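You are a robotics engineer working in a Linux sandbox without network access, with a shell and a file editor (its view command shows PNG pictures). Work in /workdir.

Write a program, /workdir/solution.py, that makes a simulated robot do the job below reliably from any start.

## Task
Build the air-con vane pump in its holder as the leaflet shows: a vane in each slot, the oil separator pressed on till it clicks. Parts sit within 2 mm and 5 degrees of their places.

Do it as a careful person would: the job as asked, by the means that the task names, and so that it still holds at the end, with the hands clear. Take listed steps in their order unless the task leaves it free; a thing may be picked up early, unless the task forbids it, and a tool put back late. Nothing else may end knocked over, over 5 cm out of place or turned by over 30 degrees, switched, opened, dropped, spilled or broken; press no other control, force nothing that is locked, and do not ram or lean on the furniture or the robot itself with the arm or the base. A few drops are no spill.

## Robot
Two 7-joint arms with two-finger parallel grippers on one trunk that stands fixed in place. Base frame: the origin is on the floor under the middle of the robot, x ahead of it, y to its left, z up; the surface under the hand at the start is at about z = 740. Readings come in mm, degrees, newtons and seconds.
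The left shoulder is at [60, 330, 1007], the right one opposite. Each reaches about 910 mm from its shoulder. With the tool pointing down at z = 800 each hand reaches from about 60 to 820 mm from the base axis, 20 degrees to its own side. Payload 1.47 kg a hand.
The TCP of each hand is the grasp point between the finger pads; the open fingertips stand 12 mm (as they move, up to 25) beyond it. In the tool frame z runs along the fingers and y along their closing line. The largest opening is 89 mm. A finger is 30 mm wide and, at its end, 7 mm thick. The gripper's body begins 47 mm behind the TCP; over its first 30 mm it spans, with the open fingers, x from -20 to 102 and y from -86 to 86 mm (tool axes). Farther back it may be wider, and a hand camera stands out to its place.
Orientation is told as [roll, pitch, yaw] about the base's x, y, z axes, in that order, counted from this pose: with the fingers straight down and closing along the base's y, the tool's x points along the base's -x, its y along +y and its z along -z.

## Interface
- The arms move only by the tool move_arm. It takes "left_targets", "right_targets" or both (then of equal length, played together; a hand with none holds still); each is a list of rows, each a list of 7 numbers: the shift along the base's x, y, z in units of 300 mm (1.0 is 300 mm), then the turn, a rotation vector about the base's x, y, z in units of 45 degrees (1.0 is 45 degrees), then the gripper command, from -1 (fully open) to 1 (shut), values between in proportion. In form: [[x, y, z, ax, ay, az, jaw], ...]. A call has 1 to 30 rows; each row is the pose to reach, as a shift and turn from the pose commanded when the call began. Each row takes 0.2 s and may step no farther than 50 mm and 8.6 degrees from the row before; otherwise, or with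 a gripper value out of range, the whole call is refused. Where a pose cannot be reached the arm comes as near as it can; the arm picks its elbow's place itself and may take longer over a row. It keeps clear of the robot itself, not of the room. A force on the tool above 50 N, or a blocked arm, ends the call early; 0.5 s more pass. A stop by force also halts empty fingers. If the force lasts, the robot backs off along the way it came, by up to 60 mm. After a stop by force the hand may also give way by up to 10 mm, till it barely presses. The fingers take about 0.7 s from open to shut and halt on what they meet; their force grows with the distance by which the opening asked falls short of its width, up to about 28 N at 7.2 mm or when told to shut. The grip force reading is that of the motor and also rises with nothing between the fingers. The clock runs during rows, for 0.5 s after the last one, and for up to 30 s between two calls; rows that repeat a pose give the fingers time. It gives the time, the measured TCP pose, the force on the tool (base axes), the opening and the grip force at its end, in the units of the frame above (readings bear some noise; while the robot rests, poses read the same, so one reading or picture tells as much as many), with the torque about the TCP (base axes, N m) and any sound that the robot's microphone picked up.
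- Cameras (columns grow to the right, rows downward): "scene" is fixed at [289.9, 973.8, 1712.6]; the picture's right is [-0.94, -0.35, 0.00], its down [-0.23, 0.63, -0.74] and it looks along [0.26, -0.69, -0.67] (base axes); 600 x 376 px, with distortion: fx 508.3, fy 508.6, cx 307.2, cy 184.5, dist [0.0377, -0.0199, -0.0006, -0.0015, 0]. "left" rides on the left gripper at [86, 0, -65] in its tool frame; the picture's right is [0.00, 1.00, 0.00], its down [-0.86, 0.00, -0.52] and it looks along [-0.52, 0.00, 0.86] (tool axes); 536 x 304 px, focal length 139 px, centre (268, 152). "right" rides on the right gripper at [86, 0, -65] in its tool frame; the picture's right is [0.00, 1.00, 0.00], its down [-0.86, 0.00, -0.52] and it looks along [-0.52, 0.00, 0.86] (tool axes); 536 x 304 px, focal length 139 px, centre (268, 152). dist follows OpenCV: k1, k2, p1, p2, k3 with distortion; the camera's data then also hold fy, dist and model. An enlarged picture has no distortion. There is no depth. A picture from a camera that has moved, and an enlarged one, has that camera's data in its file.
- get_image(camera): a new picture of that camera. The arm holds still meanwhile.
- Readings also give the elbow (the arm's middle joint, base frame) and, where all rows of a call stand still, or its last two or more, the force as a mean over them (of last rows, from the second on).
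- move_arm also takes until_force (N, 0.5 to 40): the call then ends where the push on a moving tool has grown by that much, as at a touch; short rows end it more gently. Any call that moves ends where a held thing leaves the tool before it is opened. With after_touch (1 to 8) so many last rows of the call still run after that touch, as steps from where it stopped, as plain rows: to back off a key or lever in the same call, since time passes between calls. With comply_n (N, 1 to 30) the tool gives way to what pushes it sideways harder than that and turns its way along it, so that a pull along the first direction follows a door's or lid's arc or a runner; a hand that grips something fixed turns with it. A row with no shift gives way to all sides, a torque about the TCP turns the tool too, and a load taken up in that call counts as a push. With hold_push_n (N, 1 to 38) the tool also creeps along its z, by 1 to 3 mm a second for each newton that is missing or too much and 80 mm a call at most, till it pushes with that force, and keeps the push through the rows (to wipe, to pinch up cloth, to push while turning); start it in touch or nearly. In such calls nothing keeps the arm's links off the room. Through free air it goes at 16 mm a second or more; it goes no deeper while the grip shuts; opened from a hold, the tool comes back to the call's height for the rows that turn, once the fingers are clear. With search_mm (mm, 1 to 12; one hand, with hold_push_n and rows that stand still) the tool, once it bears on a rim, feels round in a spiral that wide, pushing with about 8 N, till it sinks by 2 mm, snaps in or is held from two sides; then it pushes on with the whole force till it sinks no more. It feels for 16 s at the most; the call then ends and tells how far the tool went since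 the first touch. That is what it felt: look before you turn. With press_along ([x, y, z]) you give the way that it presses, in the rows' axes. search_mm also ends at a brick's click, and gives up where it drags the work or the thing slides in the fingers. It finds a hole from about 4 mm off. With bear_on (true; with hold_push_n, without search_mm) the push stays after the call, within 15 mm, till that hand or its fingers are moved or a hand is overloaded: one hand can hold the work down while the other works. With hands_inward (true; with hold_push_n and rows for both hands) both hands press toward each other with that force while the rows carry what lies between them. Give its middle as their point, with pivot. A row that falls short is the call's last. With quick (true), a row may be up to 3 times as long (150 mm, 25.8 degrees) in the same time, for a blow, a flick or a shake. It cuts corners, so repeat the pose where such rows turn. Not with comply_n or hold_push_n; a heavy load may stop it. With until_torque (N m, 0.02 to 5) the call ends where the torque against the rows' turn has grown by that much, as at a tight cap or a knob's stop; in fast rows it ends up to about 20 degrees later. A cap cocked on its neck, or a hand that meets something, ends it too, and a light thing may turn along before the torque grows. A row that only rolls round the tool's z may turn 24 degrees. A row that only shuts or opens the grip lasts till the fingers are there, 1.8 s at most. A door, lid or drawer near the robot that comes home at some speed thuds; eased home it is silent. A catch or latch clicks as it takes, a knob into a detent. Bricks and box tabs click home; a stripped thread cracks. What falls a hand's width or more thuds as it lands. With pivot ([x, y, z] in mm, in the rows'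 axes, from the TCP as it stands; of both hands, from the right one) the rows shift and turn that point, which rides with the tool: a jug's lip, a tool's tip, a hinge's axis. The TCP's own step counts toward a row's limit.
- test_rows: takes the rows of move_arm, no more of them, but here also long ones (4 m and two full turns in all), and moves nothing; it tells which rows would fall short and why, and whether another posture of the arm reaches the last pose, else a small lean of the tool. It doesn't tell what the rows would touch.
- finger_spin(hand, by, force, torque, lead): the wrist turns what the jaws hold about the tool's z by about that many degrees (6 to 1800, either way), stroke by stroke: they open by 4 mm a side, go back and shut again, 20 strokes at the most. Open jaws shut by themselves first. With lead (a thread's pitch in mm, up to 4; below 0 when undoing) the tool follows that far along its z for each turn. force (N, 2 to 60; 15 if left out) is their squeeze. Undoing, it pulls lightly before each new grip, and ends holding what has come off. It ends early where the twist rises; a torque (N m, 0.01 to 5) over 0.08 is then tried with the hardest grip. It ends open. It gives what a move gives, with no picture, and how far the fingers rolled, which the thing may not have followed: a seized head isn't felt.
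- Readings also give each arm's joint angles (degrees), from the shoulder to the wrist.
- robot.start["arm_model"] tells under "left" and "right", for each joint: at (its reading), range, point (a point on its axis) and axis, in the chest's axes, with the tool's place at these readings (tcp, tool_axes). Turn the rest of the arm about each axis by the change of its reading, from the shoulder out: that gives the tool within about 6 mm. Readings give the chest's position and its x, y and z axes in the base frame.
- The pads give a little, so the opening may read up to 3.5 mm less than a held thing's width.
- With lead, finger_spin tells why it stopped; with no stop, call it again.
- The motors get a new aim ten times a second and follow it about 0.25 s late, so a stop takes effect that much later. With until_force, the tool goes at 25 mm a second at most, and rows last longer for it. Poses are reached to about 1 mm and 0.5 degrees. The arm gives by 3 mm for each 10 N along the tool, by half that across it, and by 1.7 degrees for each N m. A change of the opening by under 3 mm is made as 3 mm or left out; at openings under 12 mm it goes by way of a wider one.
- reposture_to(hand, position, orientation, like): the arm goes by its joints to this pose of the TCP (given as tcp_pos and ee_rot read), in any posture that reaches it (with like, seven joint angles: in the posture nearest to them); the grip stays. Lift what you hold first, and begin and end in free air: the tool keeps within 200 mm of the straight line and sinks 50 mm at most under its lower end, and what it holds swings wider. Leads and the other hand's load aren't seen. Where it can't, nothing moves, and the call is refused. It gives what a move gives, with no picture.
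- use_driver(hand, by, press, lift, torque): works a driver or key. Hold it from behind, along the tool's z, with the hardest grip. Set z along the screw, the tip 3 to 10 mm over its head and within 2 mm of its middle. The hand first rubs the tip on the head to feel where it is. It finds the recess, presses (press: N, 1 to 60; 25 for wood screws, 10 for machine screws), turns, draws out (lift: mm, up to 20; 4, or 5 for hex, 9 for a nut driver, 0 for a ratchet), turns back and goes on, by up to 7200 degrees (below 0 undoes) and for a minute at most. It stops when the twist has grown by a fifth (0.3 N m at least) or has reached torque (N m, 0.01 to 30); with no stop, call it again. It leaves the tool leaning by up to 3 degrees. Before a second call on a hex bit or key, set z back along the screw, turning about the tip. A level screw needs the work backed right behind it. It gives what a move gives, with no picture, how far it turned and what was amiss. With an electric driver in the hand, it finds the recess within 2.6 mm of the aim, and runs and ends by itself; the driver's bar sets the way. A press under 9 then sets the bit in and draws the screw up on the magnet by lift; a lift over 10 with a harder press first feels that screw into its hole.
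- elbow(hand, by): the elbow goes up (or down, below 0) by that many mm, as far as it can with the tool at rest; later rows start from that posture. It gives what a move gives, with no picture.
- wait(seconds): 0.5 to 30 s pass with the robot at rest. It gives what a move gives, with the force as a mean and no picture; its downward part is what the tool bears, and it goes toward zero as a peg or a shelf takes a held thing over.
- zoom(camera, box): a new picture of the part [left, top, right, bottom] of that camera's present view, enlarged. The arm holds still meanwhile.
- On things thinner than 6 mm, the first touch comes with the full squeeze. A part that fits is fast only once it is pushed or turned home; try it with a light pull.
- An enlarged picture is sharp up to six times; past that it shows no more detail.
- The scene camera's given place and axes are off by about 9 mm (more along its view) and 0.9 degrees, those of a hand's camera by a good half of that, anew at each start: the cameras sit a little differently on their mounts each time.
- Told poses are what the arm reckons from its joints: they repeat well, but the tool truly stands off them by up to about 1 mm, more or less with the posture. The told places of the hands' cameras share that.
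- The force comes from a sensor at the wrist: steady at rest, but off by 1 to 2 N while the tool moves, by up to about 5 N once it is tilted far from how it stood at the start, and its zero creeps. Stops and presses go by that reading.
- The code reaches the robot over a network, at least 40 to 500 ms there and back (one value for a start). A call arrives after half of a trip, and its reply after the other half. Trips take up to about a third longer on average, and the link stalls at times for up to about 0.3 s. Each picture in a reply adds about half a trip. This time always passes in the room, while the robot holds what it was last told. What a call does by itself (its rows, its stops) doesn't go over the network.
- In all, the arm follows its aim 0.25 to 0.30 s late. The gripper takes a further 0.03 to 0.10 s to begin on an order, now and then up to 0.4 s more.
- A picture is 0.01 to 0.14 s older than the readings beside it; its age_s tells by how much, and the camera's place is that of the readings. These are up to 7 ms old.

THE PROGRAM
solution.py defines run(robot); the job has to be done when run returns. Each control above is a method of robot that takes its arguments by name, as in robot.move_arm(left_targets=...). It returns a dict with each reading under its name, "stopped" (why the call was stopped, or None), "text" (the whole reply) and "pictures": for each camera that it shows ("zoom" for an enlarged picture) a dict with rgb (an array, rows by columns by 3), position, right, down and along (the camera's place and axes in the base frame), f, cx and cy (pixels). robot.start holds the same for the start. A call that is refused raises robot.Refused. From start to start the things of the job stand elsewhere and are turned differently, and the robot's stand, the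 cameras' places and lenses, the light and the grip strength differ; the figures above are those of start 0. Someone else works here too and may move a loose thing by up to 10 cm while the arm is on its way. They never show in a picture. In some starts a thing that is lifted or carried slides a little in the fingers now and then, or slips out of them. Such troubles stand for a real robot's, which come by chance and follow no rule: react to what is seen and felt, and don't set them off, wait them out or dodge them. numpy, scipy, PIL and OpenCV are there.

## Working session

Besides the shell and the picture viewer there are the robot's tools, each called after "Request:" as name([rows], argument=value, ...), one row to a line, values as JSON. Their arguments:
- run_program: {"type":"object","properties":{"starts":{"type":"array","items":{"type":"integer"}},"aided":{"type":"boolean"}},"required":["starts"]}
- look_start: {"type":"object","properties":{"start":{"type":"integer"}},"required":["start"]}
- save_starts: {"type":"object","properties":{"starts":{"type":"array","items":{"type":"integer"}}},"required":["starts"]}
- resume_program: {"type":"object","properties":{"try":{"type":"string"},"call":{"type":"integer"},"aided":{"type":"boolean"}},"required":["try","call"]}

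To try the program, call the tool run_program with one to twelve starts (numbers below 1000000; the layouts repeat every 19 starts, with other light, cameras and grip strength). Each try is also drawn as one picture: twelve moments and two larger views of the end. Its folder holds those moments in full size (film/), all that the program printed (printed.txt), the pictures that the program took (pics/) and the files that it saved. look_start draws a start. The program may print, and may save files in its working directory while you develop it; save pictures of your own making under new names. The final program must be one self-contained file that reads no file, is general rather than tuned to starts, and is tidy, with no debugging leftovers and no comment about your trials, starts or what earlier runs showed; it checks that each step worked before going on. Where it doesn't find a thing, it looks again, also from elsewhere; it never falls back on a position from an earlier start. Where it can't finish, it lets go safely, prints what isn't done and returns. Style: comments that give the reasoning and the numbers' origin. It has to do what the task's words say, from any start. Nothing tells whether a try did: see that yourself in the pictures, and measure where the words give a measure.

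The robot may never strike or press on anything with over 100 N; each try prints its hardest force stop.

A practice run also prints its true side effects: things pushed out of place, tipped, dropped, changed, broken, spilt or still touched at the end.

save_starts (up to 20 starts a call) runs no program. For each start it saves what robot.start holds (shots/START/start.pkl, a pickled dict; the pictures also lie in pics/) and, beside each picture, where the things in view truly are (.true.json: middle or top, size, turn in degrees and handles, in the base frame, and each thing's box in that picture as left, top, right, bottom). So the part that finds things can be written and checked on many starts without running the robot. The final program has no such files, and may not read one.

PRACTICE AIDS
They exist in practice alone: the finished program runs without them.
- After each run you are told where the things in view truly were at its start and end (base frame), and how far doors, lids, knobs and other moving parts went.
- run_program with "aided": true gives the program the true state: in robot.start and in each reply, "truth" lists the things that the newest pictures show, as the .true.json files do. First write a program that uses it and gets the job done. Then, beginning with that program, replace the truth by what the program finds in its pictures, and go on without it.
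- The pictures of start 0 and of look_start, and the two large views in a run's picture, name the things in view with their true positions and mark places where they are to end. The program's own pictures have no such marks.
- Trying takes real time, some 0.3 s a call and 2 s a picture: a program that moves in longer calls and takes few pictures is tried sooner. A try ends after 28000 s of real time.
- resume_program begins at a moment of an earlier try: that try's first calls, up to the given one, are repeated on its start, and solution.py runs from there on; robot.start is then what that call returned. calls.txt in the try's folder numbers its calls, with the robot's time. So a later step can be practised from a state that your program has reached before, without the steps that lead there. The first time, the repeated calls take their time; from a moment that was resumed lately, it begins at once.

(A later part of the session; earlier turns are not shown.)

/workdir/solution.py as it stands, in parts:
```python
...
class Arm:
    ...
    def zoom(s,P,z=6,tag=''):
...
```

View /workdir/dev/a.png

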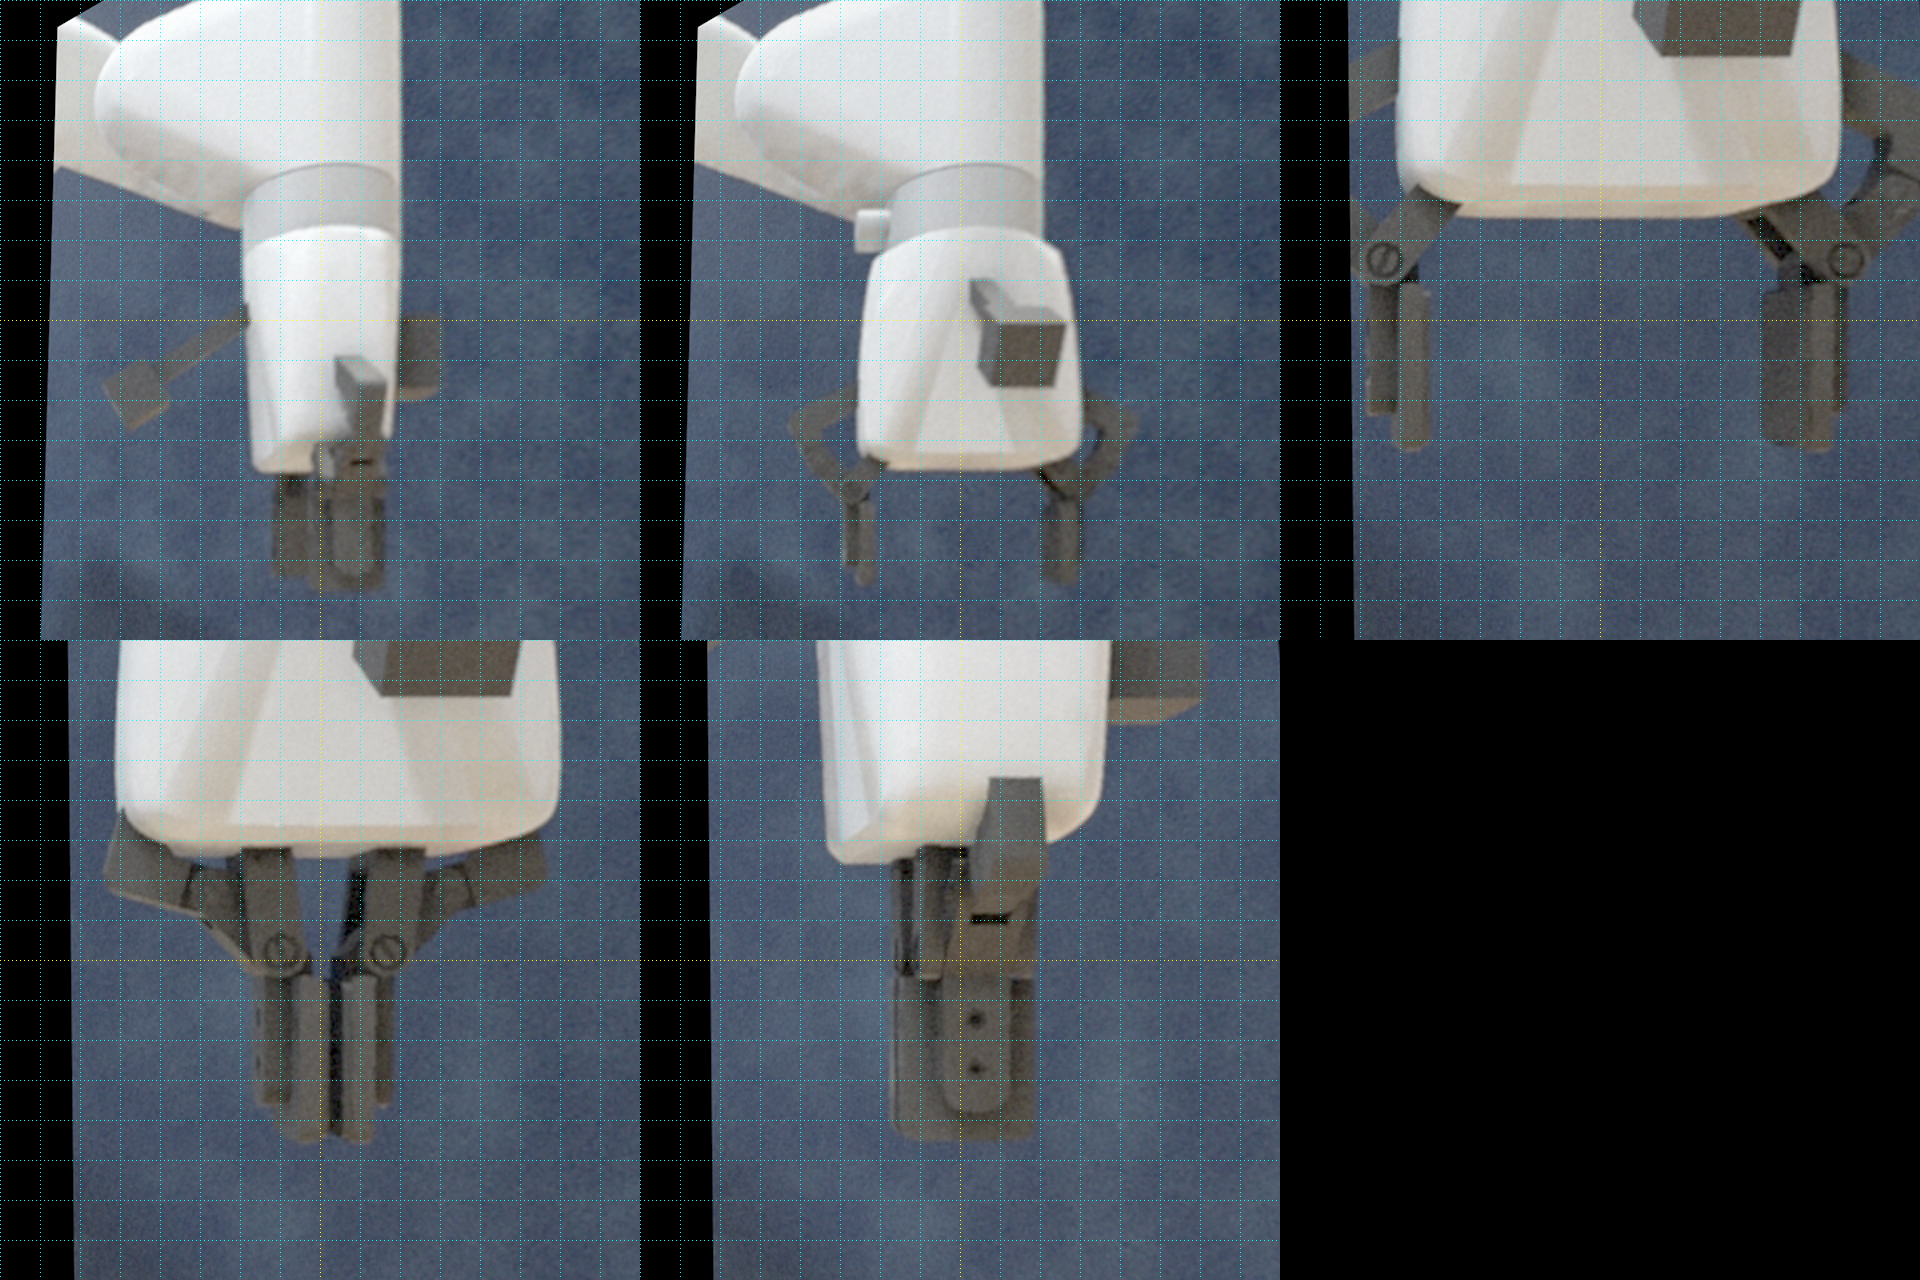

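```bash
cd /workdir
mkdir -p src; cat > src/a_geometry.py <<'EOF'
"""Builds the air-con vane pump in its holder, in the order of the leaflet:
two dowel pins, cylinder, rotor, five vanes, rear plate, oil separator.

Every part goes through the same cycle: find it, measure its pose by fitting the edges of its
model to enlarged pictures of a hand camera, choose a hand and a grasp that suit both its present
and its final place, measure it again in the fingers, feel it home, and look whether it sits.

Lengths are in mm, angles in degrees, forces in N. A pose is a 4 x 4 matrix. The sizes of the
parts, the board and the gripper were measured in rectified pictures of the hand cameras.
"""
import itertools

import cv2
import numpy as np
from scipy import ndimage
from scipy.spatial.transform import Rotation

UP = np.array([0.0, 0.0, 1.0])


class Trouble(Exception):
    """A step didn't work; the caller may try it another way."""


# ------------------------------------------------------------------------------------------------
# Poses
# ------------------------------------------------------------------------------------------------

def rot(vector):
    """Rotation matrix of a rotation vector."""
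    return cv2.Rodrigues(np.radians(np.asarray(vector, float)))[0]


def rot_vector(matrix):
    return np.degrees(Rotation.from_matrix(matrix[:3, :3]).as_rotvec())


def pose(place=(0, 0, 0), axes=None):
    result = np.eye(4)
    result[:3, 3] = place
    if axes is not None:
        result[:3, :3] = axes
    return result


def spun(angle):
    """Pose that is only turned about z."""
    return pose(axes=rot([0, 0, angle]))


def inverse(frame):
    return pose(-frame[:3, :3].T @ frame[:3, 3], frame[:3, :3].T)


def apply(frame, points):
    return np.asarray(points, float) @ frame[:3, :3].T + frame[:3, 3]


def shifted(frame, shift):
    return pose(frame[:3, 3] + shift, frame[:3, :3])


def raised(frame, height):
    return shifted(frame, height * UP)


def nudged(frame, change, about=(0, 0, 0)):
    """The frame shifted by change[:3] and turned by change[3:] about one of its own points."""
    pivot, axes = apply(frame, about), rot(change[3:6]) @ frame[:3, :3]
    return pose(pivot + change[:3] - axes @ about, axes)


def length(vector):
    return float(np.linalg.norm(vector))


def unit(vectors):
    vectors = np.asarray(vectors, float)
    return vectors / np.maximum(np.linalg.norm(vectors, axis=-1, keepdims=True), 1e-9)


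def heading(angle):
    return np.array([np.cos(np.radians(angle)), np.sin(np.radians(angle)), 0.0])


def bearing(vector):
    return float(np.degrees(np.arctan2(vector[1], vector[0])))


def angle_between(first, second):
    return float(np.degrees(np.arccos(np.clip(unit(first) @ unit(second), -1, 1))))


def swing(first, second):
    """Rotation vector of the shortest turn from one direction to another."""
    return unit(np.cross(first, second)) * angle_between(first, second)


def wrapped(angle, period=360.0):
    return (angle + period / 2) % period - period / 2


# ------------------------------------------------------------------------------------------------
# Models: solids (for what hides or touches what) and edges (for fitting to pictures)
# ------------------------------------------------------------------------------------------------

class Round:
    """Upright round or oval cylinder."""

    def __init__(self, radius, bottom, top, at=(0, 0), radius_y=None):
        self.radius, self.bottom, self.top, self.at = radius, bottom, top, np.array(at, float)
        self.radius_y = radius_y or radius

    def distance(self, points):
        x, y = points[..., 0] - self.at[0], points[..., 1] - self.at[1]
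        across = np.hypot(x, y * (self.radius / self.radius_y)) - self.radius
        along = np.maximum(self.bottom - points[..., 2], points[..., 2] - self.top)
        return np.where((across > 0) & (along > 0), np.hypot(across, along), np.maximum(across, along))


class Box:
    def __init__(self, x, y, z, frame=None):
        self.low, self.high = np.sort(np.array([x, y, z], float), axis=1).T
        self.frame = np.eye(4) if frame is None else frame

    def distance(self, points):
        local = apply(inverse(self.frame), points)
        out = np.maximum(self.low - local, local - self.high)
        return np.linalg.norm(np.maximum(out, 0), axis=-1) + np.minimum(out.max(axis=-1), 0)

    def corners(self):
        return apply(self.frame, list(itertools.product(*zip(self.low, self.high))))

    def edges(self, step):
        corners = self.corners()
        return np.vstack([segment(corners[i], corners[i | bit], step)
                          for i in range(8) for bit in (1, 2, 4) if not i & bit])


def circle(radius, z, at=(0, 0), radius_y=None, step=1.6):
    """Samples of a level edge: rows of a point and the edge's direction there."""
    radius_y = radius_y or radius
    t = np.linspace(0, 2 * np.pi, max(20, int(2 * np.pi * radius / step)), endpoint=False)
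    points = np.c_[at[0] + radius * np.cos(t), at[1] + radius_y * np.sin(t), np.full(len(t), z)]
    return np.c_[points, unit(np.c_[-radius * np.sin(t), radius_y * np.cos(t), 0 * t])]


def segment(start, end, step=1.2):
    start, end = np.array(start, float), np.array(end, float)
    count = max(3, int(length(end - start) / step))
    points = start + np.outer((np.arange(count) + 0.5) / count, end - start)
    return np.c_[points, np.tile(unit(end - start), (count, 1))]


def moved_edges(frame, edges):
    return np.c_[apply(frame, edges[:, :3]), edges[:, 3:] @ frame[:3, :3].T]


class Shape:
    """A rigid thing. `marks` are the edges that tell its turn about z, which repeats every
    `period` degrees; the outline of each of the `walls` depends on where it is seen from."""

    def __init__(self, solids, hollows=(), edges=(), marks=(), walls=(), period=None):
        self.solids, self.hollows, self.walls, self.period = solids, hollows, walls, period
        self.plain = np.vstack([np.empty((0, 6)), *edges])
        self.marks = np.vstack([np.empty((0, 6)), *marks])
        self.points = np.vstack([self.plain, self.marks])[:, :3]
        self.middle = (self.points.min(axis=0) + self.points.max(axis=0)) / 2
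        self.size = float(np.linalg.norm(self.points - self.middle, axis=1).max())

    def distance(self, points):
        result = np.min([solid.distance(points) for solid in self.solids], axis=0)
        for hollow in self.hollows:
            result = np.maximum(result, -hollow.distance(points))
        return result

    def edges(self, eye, kind="all"):
        if kind == "marks":
            return self.marks
        rows = [self.plain, self.marks] if kind == "all" else [self.plain]
        for wall in self.walls:
            to_eye = eye[:2] - wall.at
            if length(to_eye) > 2 * wall.radius:
                aside = np.degrees(np.arccos(wall.radius / length(to_eye)))
                for sign in (-1, 1):
                    foot = np.r_[wall.at, 0] + wall.radius * heading(bearing(to_eye) + sign * aside)
                    rows.append(segment(foot + (wall.bottom + 1) * UP, foot + (wall.top - 1) * UP))
        return np.vstack(rows)


# The pump's frame lies in the middle of the front head's top face. Its x runs through the two
# pin holes, away from the robot. Each part's own frame lies in the middle of its underside.
BOARD_Z, TABLE_Z = -46.0, -58.0
BOARD_X, BOARD_Y = (-120.0, 180.0), (-275.0, 275.0)
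PIN_HOLES = [(38.0, 0.0), (-38.0, 0.0)]
PIN_CUPS = [(-15.0, 115.0), (-70.0, 115.0)]
VANE_BLOCKS = [(-50.0, -100.0 - 38.0 * k) for k in range(5)]
SPARE_STAND = (100.0, 170.0)
SLOT_ANGLES = [72.0 * k for k in range(5)]


def countersunk(radius, z, at=(0, 0), chamfer=0.9):
    return np.vstack([circle(radius + chamfer, z, at), circle(radius, z - chamfer, at)])


def rotor_marks():
    """Each of the five slots is 4.5 wide, 5.7 at its chamfered mouth."""
    rows = []
    for angle, side in itertools.product(SLOT_ANGLES, (-1, 1)):
        slot = [segment([9.5, side * 2.85, 76], [24.5, side * 2.85, 76]),
                segment([9.5, side * 2.25, 75.4], [24.5, side * 2.25, 75.4]),
                segment([24.9, side * 2.25, 41], [24.9, side * 2.25, 75], 3)]
        rows.append(moved_edges(spun(angle), np.vstack(slot)))
    return rows


HEAD = Shape(
    [Round(46, -16, 0), Round(35, BOARD_Z, -16)],
    [Round(7.2, -50, 5)] + [Round(3.2, -10, 5, at) for at in PIN_HOLES],
    edges=[circle(46, -0.4), countersunk(7.2, 0)],
    marks=[countersunk(3.2, 0, at) for at in PIN_HOLES], period=180)
PIN = Shape(
    [Round(3, 0, 54)],
    edges=[circle(2.3, 54), circle(3, 53.2), circle(3, 0.8), circle(2.3, 0)], walls=[Round(3, 0, 54)])
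CYLINDER = Shape(
    [Round(46, 0, 36)],
    [Round(25.6, -5, 41, radius_y=30.3)] + [Round(3.2, -5, 41, at) for at in PIN_HOLES],
    edges=[circle(45.7, 35.9), circle(46, 0.4, step=3)],
    marks=[circle(26.0, 36, radius_y=30.7)] + [countersunk(3.2, 36, at, 0.7) for at in PIN_HOLES],
    walls=[Round(46, 0, 36)], period=180)
ROTOR = Shape(
    [Round(7, 0, 94), Round(25, 40, 76)],
    [Box((9.4, 30), (-2.3, 2.3), (35, 80), spun(angle)) for angle in SLOT_ANGLES],
    edges=[circle(25, 76, step=1.2), circle(25, 40, step=2), circle(5.8, 94), circle(7, 92.8), circle(7, 1.2)],
    marks=rotor_marks(), walls=[Round(7, 0, 40), Round(25, 40, 76), Round(7, 76, 94)], period=72)
VANE_BOX = Box((-7.5, 7.5), (-2, 2), (0, 35.5))
VANE = Shape([VANE_BOX], edges=[VANE_BOX.edges(0.9)])
PLATE = Shape(
    [Round(46, 0, 12), Round(16, 12, 26)],
    [Round(7.2, -5, 31)] + [Round(3.2, -5, 31, at) for at in PIN_HOLES],
    edges=[circle(45.8, 11.8), circle(46, 0.4, step=3), circle(15.8, 25.9), circle(16, 12), circle(7.1, 26)],
    marks=[circle(3.0, 12, at) for at in PIN_HOLES], walls=[Round(46, 0, 12), Round(16, 12, 26)], period=180)
SEPARATOR = Shape(
    [Round(20, 0, 25), Round(17, 25, 28), Round(5, 28, 36)],
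    [Round(16.2, -5, 14), Round(3, 30, 41)],
    edges=[circle(20, 0.3), circle(16.5, 0), circle(20, 25), circle(17, 28), circle(4.9, 35.9), circle(3, 36)],
    walls=[Round(20, 0, 25), Round(5, 28, 36)])
CUP = Shape([Round(11.5, 0, 16)], [Round(3.5, 0, 21)], edges=[circle(11.5, 16, step=1)])
BLOCK_BOX = Box((-13.1, 13.1), (-7.1, 7.1), (0, 10))
BLOCK = Shape([BLOCK_BOX], [Box((-8, 8), (-2.5, 2.5), (0, 15))], edges=[BLOCK_BOX.edges(1.2)])
STAND = Shape([Round(15, 0, 40)], edges=[circle(15, 40), circle(15, 0)])
BOARD_BOX = Box(BOARD_X, BOARD_Y, (TABLE_Z, BOARD_Z))
BOARD = Shape([BOARD_BOX], edges=[BOARD_BOX.edges(6)])
# The leaflet leans back from just behind the board.
LEAFLET_BOX = Box((0, 60), (-190, 190), (0, 340), pose([188, 0, TABLE_Z], rot([0, 38, 0])))
LEAFLET = Shape([LEAFLET_BOX], edges=[LEAFLET_BOX.edges(15)])


class Thing:
    def __init__(self, name, shape, frame=None):
        self.name, self.shape, self.pose = name, shape, frame

    def middle(self):
        return apply(self.pose, self.shape.middle)

    def points(self):
        return apply(self.pose, self.shape.points)

    def distance(self, points):
        return self.shape.distance(apply(inverse(self.pose), points))


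# The gripper, in the tool frame.
WIDEST = 88.8


def fingertip(gap):
    """How far the fingertips stand beyond the TCP. They ride on links of 55 mm, which point
    straight ahead at an opening of 18 mm (found by touching the table)."""
    return 25.2 - 55 + np.sqrt(55 ** 2 - ((gap - 18) / 2) ** 2)


def gripper_boxes(gap):
    tip, boxes = fingertip(gap), []
    for side in (-1, 1):
        for half_width, outer, back, front in ((15, 7, 40, 0), (8, 14, 40, 7), (15, 22, 56, 38),
                                               (9, 32, 70, 50), (9, 44, 100, 57)):
            boxes.append(Box((-half_width, half_width), (side * gap / 2, side * (gap / 2 + outer)),
                             (tip - back, tip - front)))
    body = Box((-34, 34), (-55, 55), (-160, -46))
    back_box = Box((-64, -34), (-25, 25), (-128, -78))
    wrist = Box((-48, 48), (-48, 48), (-290, -160))
    camera = Box((34, 115), (-22, 22), (-125, -54))
    return boxes + [body, back_box, wrist, camera]


def gripper(tool, gap):
    boxes = gripper_boxes(gap)
    outline = [np.c_[box.corners(), np.zeros((8, 3))] for box in boxes]
    outline += [boxes[0].edges(5), boxes[5].edges(5)]
    return Thing("gripper", Shape(boxes, edges=outline), tool)


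def clearance(mover, things, enough=30.0):
    """Least distance between one thing and some others; from `enough` on it isn't told exactly."""
    least, own = enough, mover.points()
    low, high = own.min(axis=0) - enough, own.max(axis=0) + enough
    for thing in things:
        theirs = thing.points()
        if (theirs.min(axis=0) > high).any() or (theirs.max(axis=0) < low).any():
            continue
        least = min(least, thing.distance(own).min(), mover.distance(theirs[::2]).min())
    return least
EOF
cat > src/b_vision.py <<'EOF'


# ------------------------------------------------------------------------------------------------
# Measuring poses in pictures
# ------------------------------------------------------------------------------------------------

# A hand camera's nominal place on the tool; its true place is measured at the start.
NOMINAL_MOUNT = pose([86.3, 0, -64.6], rot([0, -31.15, 0]) @ rot([0, 0, 90]))
PICTURE, FOCAL = np.array([536.0, 304.0]), 138.8
RAY_STEPS = np.cumsum(np.minimum(0.9 * 1.13 ** np.arange(52), 3.0))


class View:
    """A picture of a hand camera, with the tool's pose and opening at that moment."""

    def __init__(self, picture, arm):
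        self.rgb, self.f = picture["rgb"], picture["f"]
        self.centre = np.array([picture["cx"], picture["cy"]]) - 0.5
        self.arm, self.gap = arm, arm.gap
        # The camera's axes are told more finely than the tool's angles.
        axes = Rotation.from_matrix(np.c_[picture["right"], picture["down"], picture["along"]])
        self.tool = pose(arm.tool[:3, 3], axes.as_matrix() @ NOMINAL_MOUNT[:3, :3].T)
        # On a log scale an edge is as strong in the shade as in the light.
        self.tone = np.log(cv2.GaussianBlur(self.rgb.astype(np.float32), (0, 0), 0.7) + 25)
        self.slopes = [cv2.Sobel(self.tone, cv2.CV_32F, *order) / 8 for order in ((1, 0), (0, 1))]
        self.grain = max(float(np.median(np.linalg.norm(self.slopes[0], axis=2))), 0.006)
        self.edge_maps = {}

    def camera(self):
        return self.tool @ self.arm.mount

    def pixels(self, seen):
        """Columns and rows of points that are given in the camera's frame."""
        return self.centre + self.f * seen[..., :2] / np.maximum(seen[..., 2:], 1.0)

    def project(self, points):
        return self.pixels(apply(inverse(self.camera()), points))

    def inside(self, pixels, border=4):
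        return ((pixels > border) & (pixels < PICTURE - 1 - border)).all(axis=-1)

    def edge_map(self, tolerance):
        """For eight directions: whether an edge of that direction lies near each pixel."""
        if tolerance not in self.edge_maps:
            across = [heading(22.5 * k) for k in range(8)]
            slope = np.array([np.linalg.norm(self.slopes[0] * n[0] + self.slopes[1] * n[1], axis=2)
                              for n in across], np.float32)
            strength = slope ** 2 / (slope ** 2 + (5 * self.grain) ** 2) * (slope / (slope.max(axis=0) + 1e-6)) ** 6
            self.edge_maps[tolerance] = ndimage.gaussian_filter(
                ndimage.maximum_filter(strength, (1, tolerance, tolerance)), (0, tolerance / 3, tolerance / 3))
        return self.edge_maps[tolerance]

    def nearest_edges(self, pixels, normals, reach):
        """Looks along each normal for the picture's edge: how far off it is, and how clear."""
        steps = np.arange(-reach - 2, reach + 2.01, 0.5)
        line = pixels[:, None] + steps[None, :, None] * normals[:, None]
        along = normals[:, None, ::-1] * [1, -1]
        profile = 0
        for aside in (-1.5, 0, 1.5):
            where = (line + aside * along).astype(np.float32)
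            profile = profile + cv2.remap(self.tone, where[..., 0], where[..., 1], cv2.INTER_LINEAR,
                                          borderMode=cv2.BORDER_REPLICATE)
        slope = np.linalg.norm(ndimage.gaussian_filter1d(profile, 1.2, axis=1, order=1), axis=2) * 2 / 3
        clear = slope ** 2 / (slope ** 2 + (4 * self.grain) ** 2)
        peak = np.zeros(slope.shape, bool)
        peak[:, 3:-3] = (slope[:, 3:-3] >= slope[:, 2:-4]) & (slope[:, 3:-3] > slope[:, 4:-2])
        merit = peak * clear * slope ** 0.3 * np.exp(-0.5 * (steps / reach) ** 2)
        row, best = np.arange(len(pixels)), np.clip(merit.argmax(axis=1), 1, len(steps) - 2)
        before, at, after = (slope[row, best + k] for k in (-1, 0, 1))
        offset = steps[best] + np.clip(0.25 * (before - after) / np.minimum(before - 2 * at + after, -1e-9), -0.5, 0.5)
        return offset, peak[row, best] * clear[row, best]


def hidden(eye, points, things):
    """Which of the points can't be seen from the eye: each ray is walked through the solids."""
    result = np.zeros(len(points), bool)
    if not len(points):
        return result
    rays = points[:, None] + unit(eye - points)[:, None] * RAY_STEPS[None, :, None]
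    rays[RAY_STEPS > np.linalg.norm(eye - points, axis=1)[:, None] - 45] = 1e4
    for thing in things:
        near = (np.linalg.norm(rays - thing.middle(), axis=2) < thing.shape.size + 2) & ~result[:, None]
        if near.any():
            result[np.nonzero(near)[0][thing.distance(rays[near]) < -0.3]] = True
    return result


def visible_edges(view, thing, others=(), kind="all", most=700):
    """The thing's edges, in its own frame, that the view should show."""
    eye = view.camera()[:3, 3]
    edges = thing.shape.edges(apply(inverse(thing.pose), eye), kind)
    edges = edges[::1 + len(edges) // most]
    edges = edges[view.inside(view.project(apply(thing.pose, edges[:, :3])))]
    blockers = [thing, gripper(view.tool, view.gap), *others]
    return edges[~hidden(eye, apply(thing.pose, edges[:, :3]), blockers)]


def edge_normals(view, seen_from, edges):
    pixels = view.pixels(apply(seen_from, edges[:, :3]))
    along = unit(view.pixels(apply(seen_from, edges[:, :3] + 0.1 * edges[:, 3:])) - pixels)
    return pixels, along[:, ::-1] * [1, -1]


def edge_score(view, frame, edges, shifts, tolerance):
    """For each shift of the frame: the sum of the picture's edge strength along these edges."""
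    if not len(edges):
        return np.zeros(len(shifts))
    normals = edge_normals(view, inverse(view.camera()) @ frame, edges)[1]
    direction = np.round(np.degrees(np.arctan2(normals[:, 1], normals[:, 0])) / 22.5).astype(int) % 8
    pixels = view.project(apply(frame, edges[:, :3])[None] + shifts[:, None])
    column, row = np.moveaxis(np.clip(np.round(pixels), 0, PICTURE - 1).astype(int), -1, 0)
    return (view.edge_map(tolerance)[direction, row, column] * view.inside(pixels)).sum(axis=1)


def scan(views, shape, frames, span, others=(), kind="plain", step=1.5):
    """Slides each frame over a level square; gives (score, best place) for each, best first."""
    ticks = np.arange(-(span // step), span // step + 1) * step
    shifts = np.array([(x, y, 0) for x in ticks for y in ticks])
    found = []
    for frame in frames:
        total, count = np.zeros(len(shifts)), 0
        for view in views:
            edges = visible_edges(view, Thing("", shape, frame), others, kind, most=300)
            scale = view.f / length(apply(frame, shape.middle) - view.camera()[:3, 3])
            total += edge_score(view, frame, edges, shifts, 1 + 2 * max(1, int(round(0.6 * step * scale))))
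            count += len(edges)
        found.append((total.max() / (count + 10), shifted(frame, shifts[total.argmax()])))
    return sorted(found, key=lambda entry: -entry[0])


def best_turn(views, shape, frame, others=()):
    """The frame, turned about its z till the shape's marks lie on edges."""
    if not shape.period:
        return frame
    turns = [frame @ spun(angle) for angle in np.arange(0, shape.period, 2.5)]
    return scan(views, shape, turns, 0, others, "marks", step=1.0)[0][1]


def fit_edges(terms, sigma, reaches):
    """Least squares on the distances between model edges and picture edges.

    Each term is (view, edges, function from the unknowns to the model's pose in the camera's
    frame). The unknowns start at 0 and are expected within sigma. The search for edges narrows
    by `reaches` (pixels). Gives the unknowns and the share of the edges that the pictures confirm."""
    sigma = np.array(sigma, float)
    x, free = np.zeros(len(sigma)), np.nonzero(sigma)[0]
    terms = [term for term in terms if len(term[1]) > 5]
    if not terms:
        return x, 0.0
    for reach in reaches:
        found = []
        for view, edges, place in terms:
            pixels, normals = edge_normals(view, place(x), edges)
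            offset, clear = view.nearest_edges(pixels, normals, reach)
            found.append((pixels + offset[:, None] * normals, normals, clear * view.inside(pixels)))
        clear = np.concatenate([entry[2] for entry in found])

        def misses(values):
            return np.concatenate([((view.pixels(apply(place(values), edges[:, :3])) - goal) * normals).sum(axis=1)
                                   for (view, edges, place), (goal, normals, _) in zip(terms, found)])

        miss = misses(x)
        slopes = np.zeros((len(miss), len(free)))
        for column, index in enumerate(free):
            slopes[:, column] = (misses(x + 0.01 * np.eye(len(x))[index]) - miss) / 0.01
        for _ in range(4):
            # Neighbouring samples err alike, so each counts only in part against the expectation.
            weight = 0.3 * clear / (1 + (miss / (0.4 * reach)) ** 2) ** 2
            step = -np.linalg.solve(slopes.T @ (slopes * weight[:, None]) + np.diag(sigma[free] ** -2),
                                    slopes.T @ (weight * miss) + x[free] / sigma[free] ** 2)
            x[free] += step
            miss = miss + slopes @ step
    return x, float(np.mean(clear * (np.abs(miss) < 1.0)))


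def refine(views, things, sigma, others=(), reaches=(6, 4, 3, 2, 1.5, 1.5), axes=None):
    """Moves the things, as one body, onto their edges. sigma holds three shifts and three turns,
    along `axes` (the base's unless given). Gives the first thing's new pose and the confirmed share."""
    first, axes = things[0], np.eye(3) if axes is None else axes

    def moved(x):
        return nudged(first.pose, np.r_[axes @ x[:3], axes @ x[3:]], first.shape.middle)

    terms = []
    for view, thing in itertools.product(views, things):
        edges = visible_edges(view, thing, [*others, *(other for other in things if other is not thing)])
        edges = moved_edges(inverse(first.pose) @ thing.pose, edges)
        terms.append((view, edges, lambda x, to_camera=inverse(view.camera()): to_camera @ moved(x)))
    x, share = fit_edges(terms, sigma, reaches)
    return moved(x), share
EOF
cat > src/c_arm.py <<'EOF'


# ------------------------------------------------------------------------------------------------
# One arm
# ------------------------------------------------------------------------------------------------

FINGERS_DOWN = np.diag([-1.0, 1.0, -1.0])
# From the arm model: shoulder to wrist is 649 mm when stretched, and the wrist lies 247 mm
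# behind the TCP and 76 mm beside the tool's axis.
ARM_LENGTH, WRIST_BACK, WRIST_ASIDE = 649.0, 247.0, 76.0
# The last joint has 350 degrees, counted from where the camera faces the shoulder.
WRIST_TURN = 335.0


def tool_axes(yaw, lean=(0, 0, 0)):
    return rot(lean) @ rot([0, 0, yaw]) @ FINGERS_DOWN


def lean_and_yaw(tool):
    lean = swing(-UP, tool[:3, 2])
    return lean, bearing(-(rot(-lean) @ tool[:3, 0]))


class Arm:
    def __init__(self, robot, side):
        self.robot, self.side, self.sign = robot, side, 1 if side == "left" else -1
        self.shoulder = np.array([60.0, 330.0 * self.sign, 1007.0])
        self.mount = NOMINAL_MOUNT
        self.held, self.grasp = None, None
        self.read(robot.start)
        self.aim, self.jaw = self.tool, 1 - 2 * min(self.gap / WIDEST, 1)

    def read(self, reply):
        def value(name):
            return np.array(reply[f"{self.side}_{name}"], float)

        angles = Rotation.from_euler("xyz", value("ee_rot"), degrees=True).as_matrix()
        self.tool = pose(value("tcp_pos"), angles @ FINGERS_DOWN)
        self.force, self.torque = value("force"), value("wrist_torque")
        self.gap, self.joints = float(value("finger_gap")), value("joint angles")
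        self.text, self.stopped = reply["text"], reply["stopped"]
        if self.held:
            self.held.pose = self.tool @ self.grasp

    def rest(self, seconds=0.5):
        self.read(self.robot.wait(seconds=seconds))

    # What the arm can reach

    def azimuth(self, tool):
        return bearing(apply(tool, [0, 0, -WRIST_BACK]) - self.shoulder)

    def wrist_turn(self, tool):
        return self.sign * (lean_and_yaw(tool)[1] - self.azimuth(tool)) % 360

    def spare_reach(self, tool):
        local = apply(inverse(tool), self.shoulder)
        return ARM_LENGTH - np.hypot(length(local[:2]) - WRIST_ASIDE, local[2] + WRIST_BACK)

    def reaches(self, tool, spare=10.0):
        return self.spare_reach(tool) > spare and self.wrist_turn(tool) < WRIST_TURN

    # Moving

    def play(self, frames, **options):
        """Sends tool poses as rows; tells whether all of them were carried out."""
        for first in range(0, len(frames), 20):
            start, part = self.aim, frames[first:first + 20]
            rows = [[*((frame[:3, 3] - start[:3, 3]) / 300), *(rot_vector(frame @ inverse(start)) / 45), self.jaw]
                    for frame in part]
            self.read(self.robot.move_arm(**{f"{self.side}_targets": np.array(rows).tolist()}, **options))
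            self.aim = part[-1]
            off = length(self.aim[:3, 3] - self.tool[:3, 3]) - 0.35 * length(self.force)
            if self.stopped or off > 3 or length(rot_vector(self.aim @ inverse(self.tool))) > 3:
                self.aim = self.tool
                return False
        return True

    def straight(self, goal, step=25.0, **options):
        shift, turn = goal[:3, 3] - self.aim[:3, 3], rot_vector(goal @ inverse(self.aim))
        count = int(max(length(shift) / step, length(turn) / 6)) + 1
        return self.play([nudged(self.aim, np.r_[shift, turn] * (k + 1) / count) for k in range(count)], **options)

    def settle(self, goal, within=0.3):
        """Takes out what the joints' friction leaves of a move's error."""
        for _ in range(3):
            self.aim = self.tool
            if length(goal[:3, 3] - self.tool[:3, 3]) < within and length(rot_vector(goal @ inverse(self.tool))) < 0.35:
                break
            self.straight(goal)
        self.aim = goal

    def sweep(self, start, goal):
        """Poses from start to goal that go round the gap in the last joint's range."""
        (lean_0, yaw_0), (lean_1, _) = lean_and_yaw(start), lean_and_yaw(goal)
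        turned = self.wrist_turn(start)
        turned += 360 * round((self.joints[6] + 175 - turned) / 360)
        turn = self.sign * (self.wrist_turn(goal) - turned) + wrapped(self.azimuth(goal) - self.azimuth(start))
        shift = goal[:3, 3] - start[:3, 3]
        # A row may go 50 mm and 8.6 degrees; the first and last two are shorter, to spare the grip.
        count = int(max(length(shift) / 42, (abs(turn) + length(lean_1 - lean_0)) / 8.2)) + 1
        paces = np.array([0.35, 0.7] + [1.0] * max(count - 2, 0) + [0.7, 0.35])
        return [pose(start[:3, 3] + shift * share, tool_axes(yaw_0 + turn * share, lean_0 + (lean_1 - lean_0) * share))
                for share in np.cumsum(paces) / paces.sum()]

    def open_to(self, gap):
        jaw = 1 - 2 * gap / WIDEST
        if jaw != self.jaw:
            self.jaw = jaw
            self.play([self.aim])

    # Looking

    def look(self, points=None, margin=0.0, box=None):
        """An enlarged picture of these points and `margin` mm around them, or of a box of pixels."""
        self.rest()
        if box is None:
            seen = apply(inverse(self.tool @ self.mount), points)
            depth = np.maximum(seen[:, 2:], 20)
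            pixels, around = PICTURE / 2 + FOCAL * seen[:, :2] / depth, FOCAL * margin / depth
            low, high = (pixels - around).min(axis=0), (pixels + around).max(axis=0)
            # Enlarged pictures gain detail up to six times.
            half = PICTURE / 2 * np.clip(((high - low) / PICTURE).max(), 1 / 6, 0.9)
            middle = np.clip((low + high) / 2, half, PICTURE - half)
            box = [*(middle - half), *(middle + half)]
        reply = self.robot.zoom(camera=self.side, box=[float(edge) for edge in box])
        return View(reply["pictures"]["zoom"], self)
EOF
cat > dev/dbg0.py <<'EOF'

import pickle,time
np.set_printoptions(precision=2,suppress=True,linewidth=200)
LOG=[]
_vi=View.__init__
def _vinit(s,picture,arm):
    _vi(s,picture,arm);s.idx=len(LOG)
    LOG.append(dict(pic=picture,side=arm.side,tool=arm.tool,gap=arm.gap,mount=arm.mount))
View.__init__=_vinit
EOF
cat > dev/e3.py <<'EOF'
def run(robot):
    arms=[Arm(robot,'left'),Arm(robot,'right')]
    def go(a,T):
        ok=a.play(a.sweep(a.aim,T));print(a.side,ok,a.tool[:3,3],a.joints,round(a.wrist_turn(a.tool)),round(a.spare_reach(a.tool)),'' if ok else a.text[-250:])
    park=lambda a:pose([330,a.sign*400,1050],tool_axes(a.sign*90))
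    go(arms[1],park(arms[1]))
    for a in arms:
        for x,y in [(560,20),(600,230)]:
            go(a,pose([x,a.sign*y,1030],tool_axes(a.sign*90)))
            a.look(box=[100,0,436,190])
        go(a,park(a))
    pickle.dump(LOG,open('log.pkl','wb'))
EOF
cat src/a_geometry.py src/b_vision.py src/c_arm.py dev/dbg0.py dev/e3.py > solution.py; python3 -c "
import solution as s, numpy as np
print(s.NOMINAL_MOUNT.round(3))"
```

```text
[[  0.    -0.86  -0.52  86.3 ]
 [  1.     0.     0.     0.  ]
 [  0.    -0.52   0.86 -64.6 ]
 [  0.     0.     0.     1.  ]]
```

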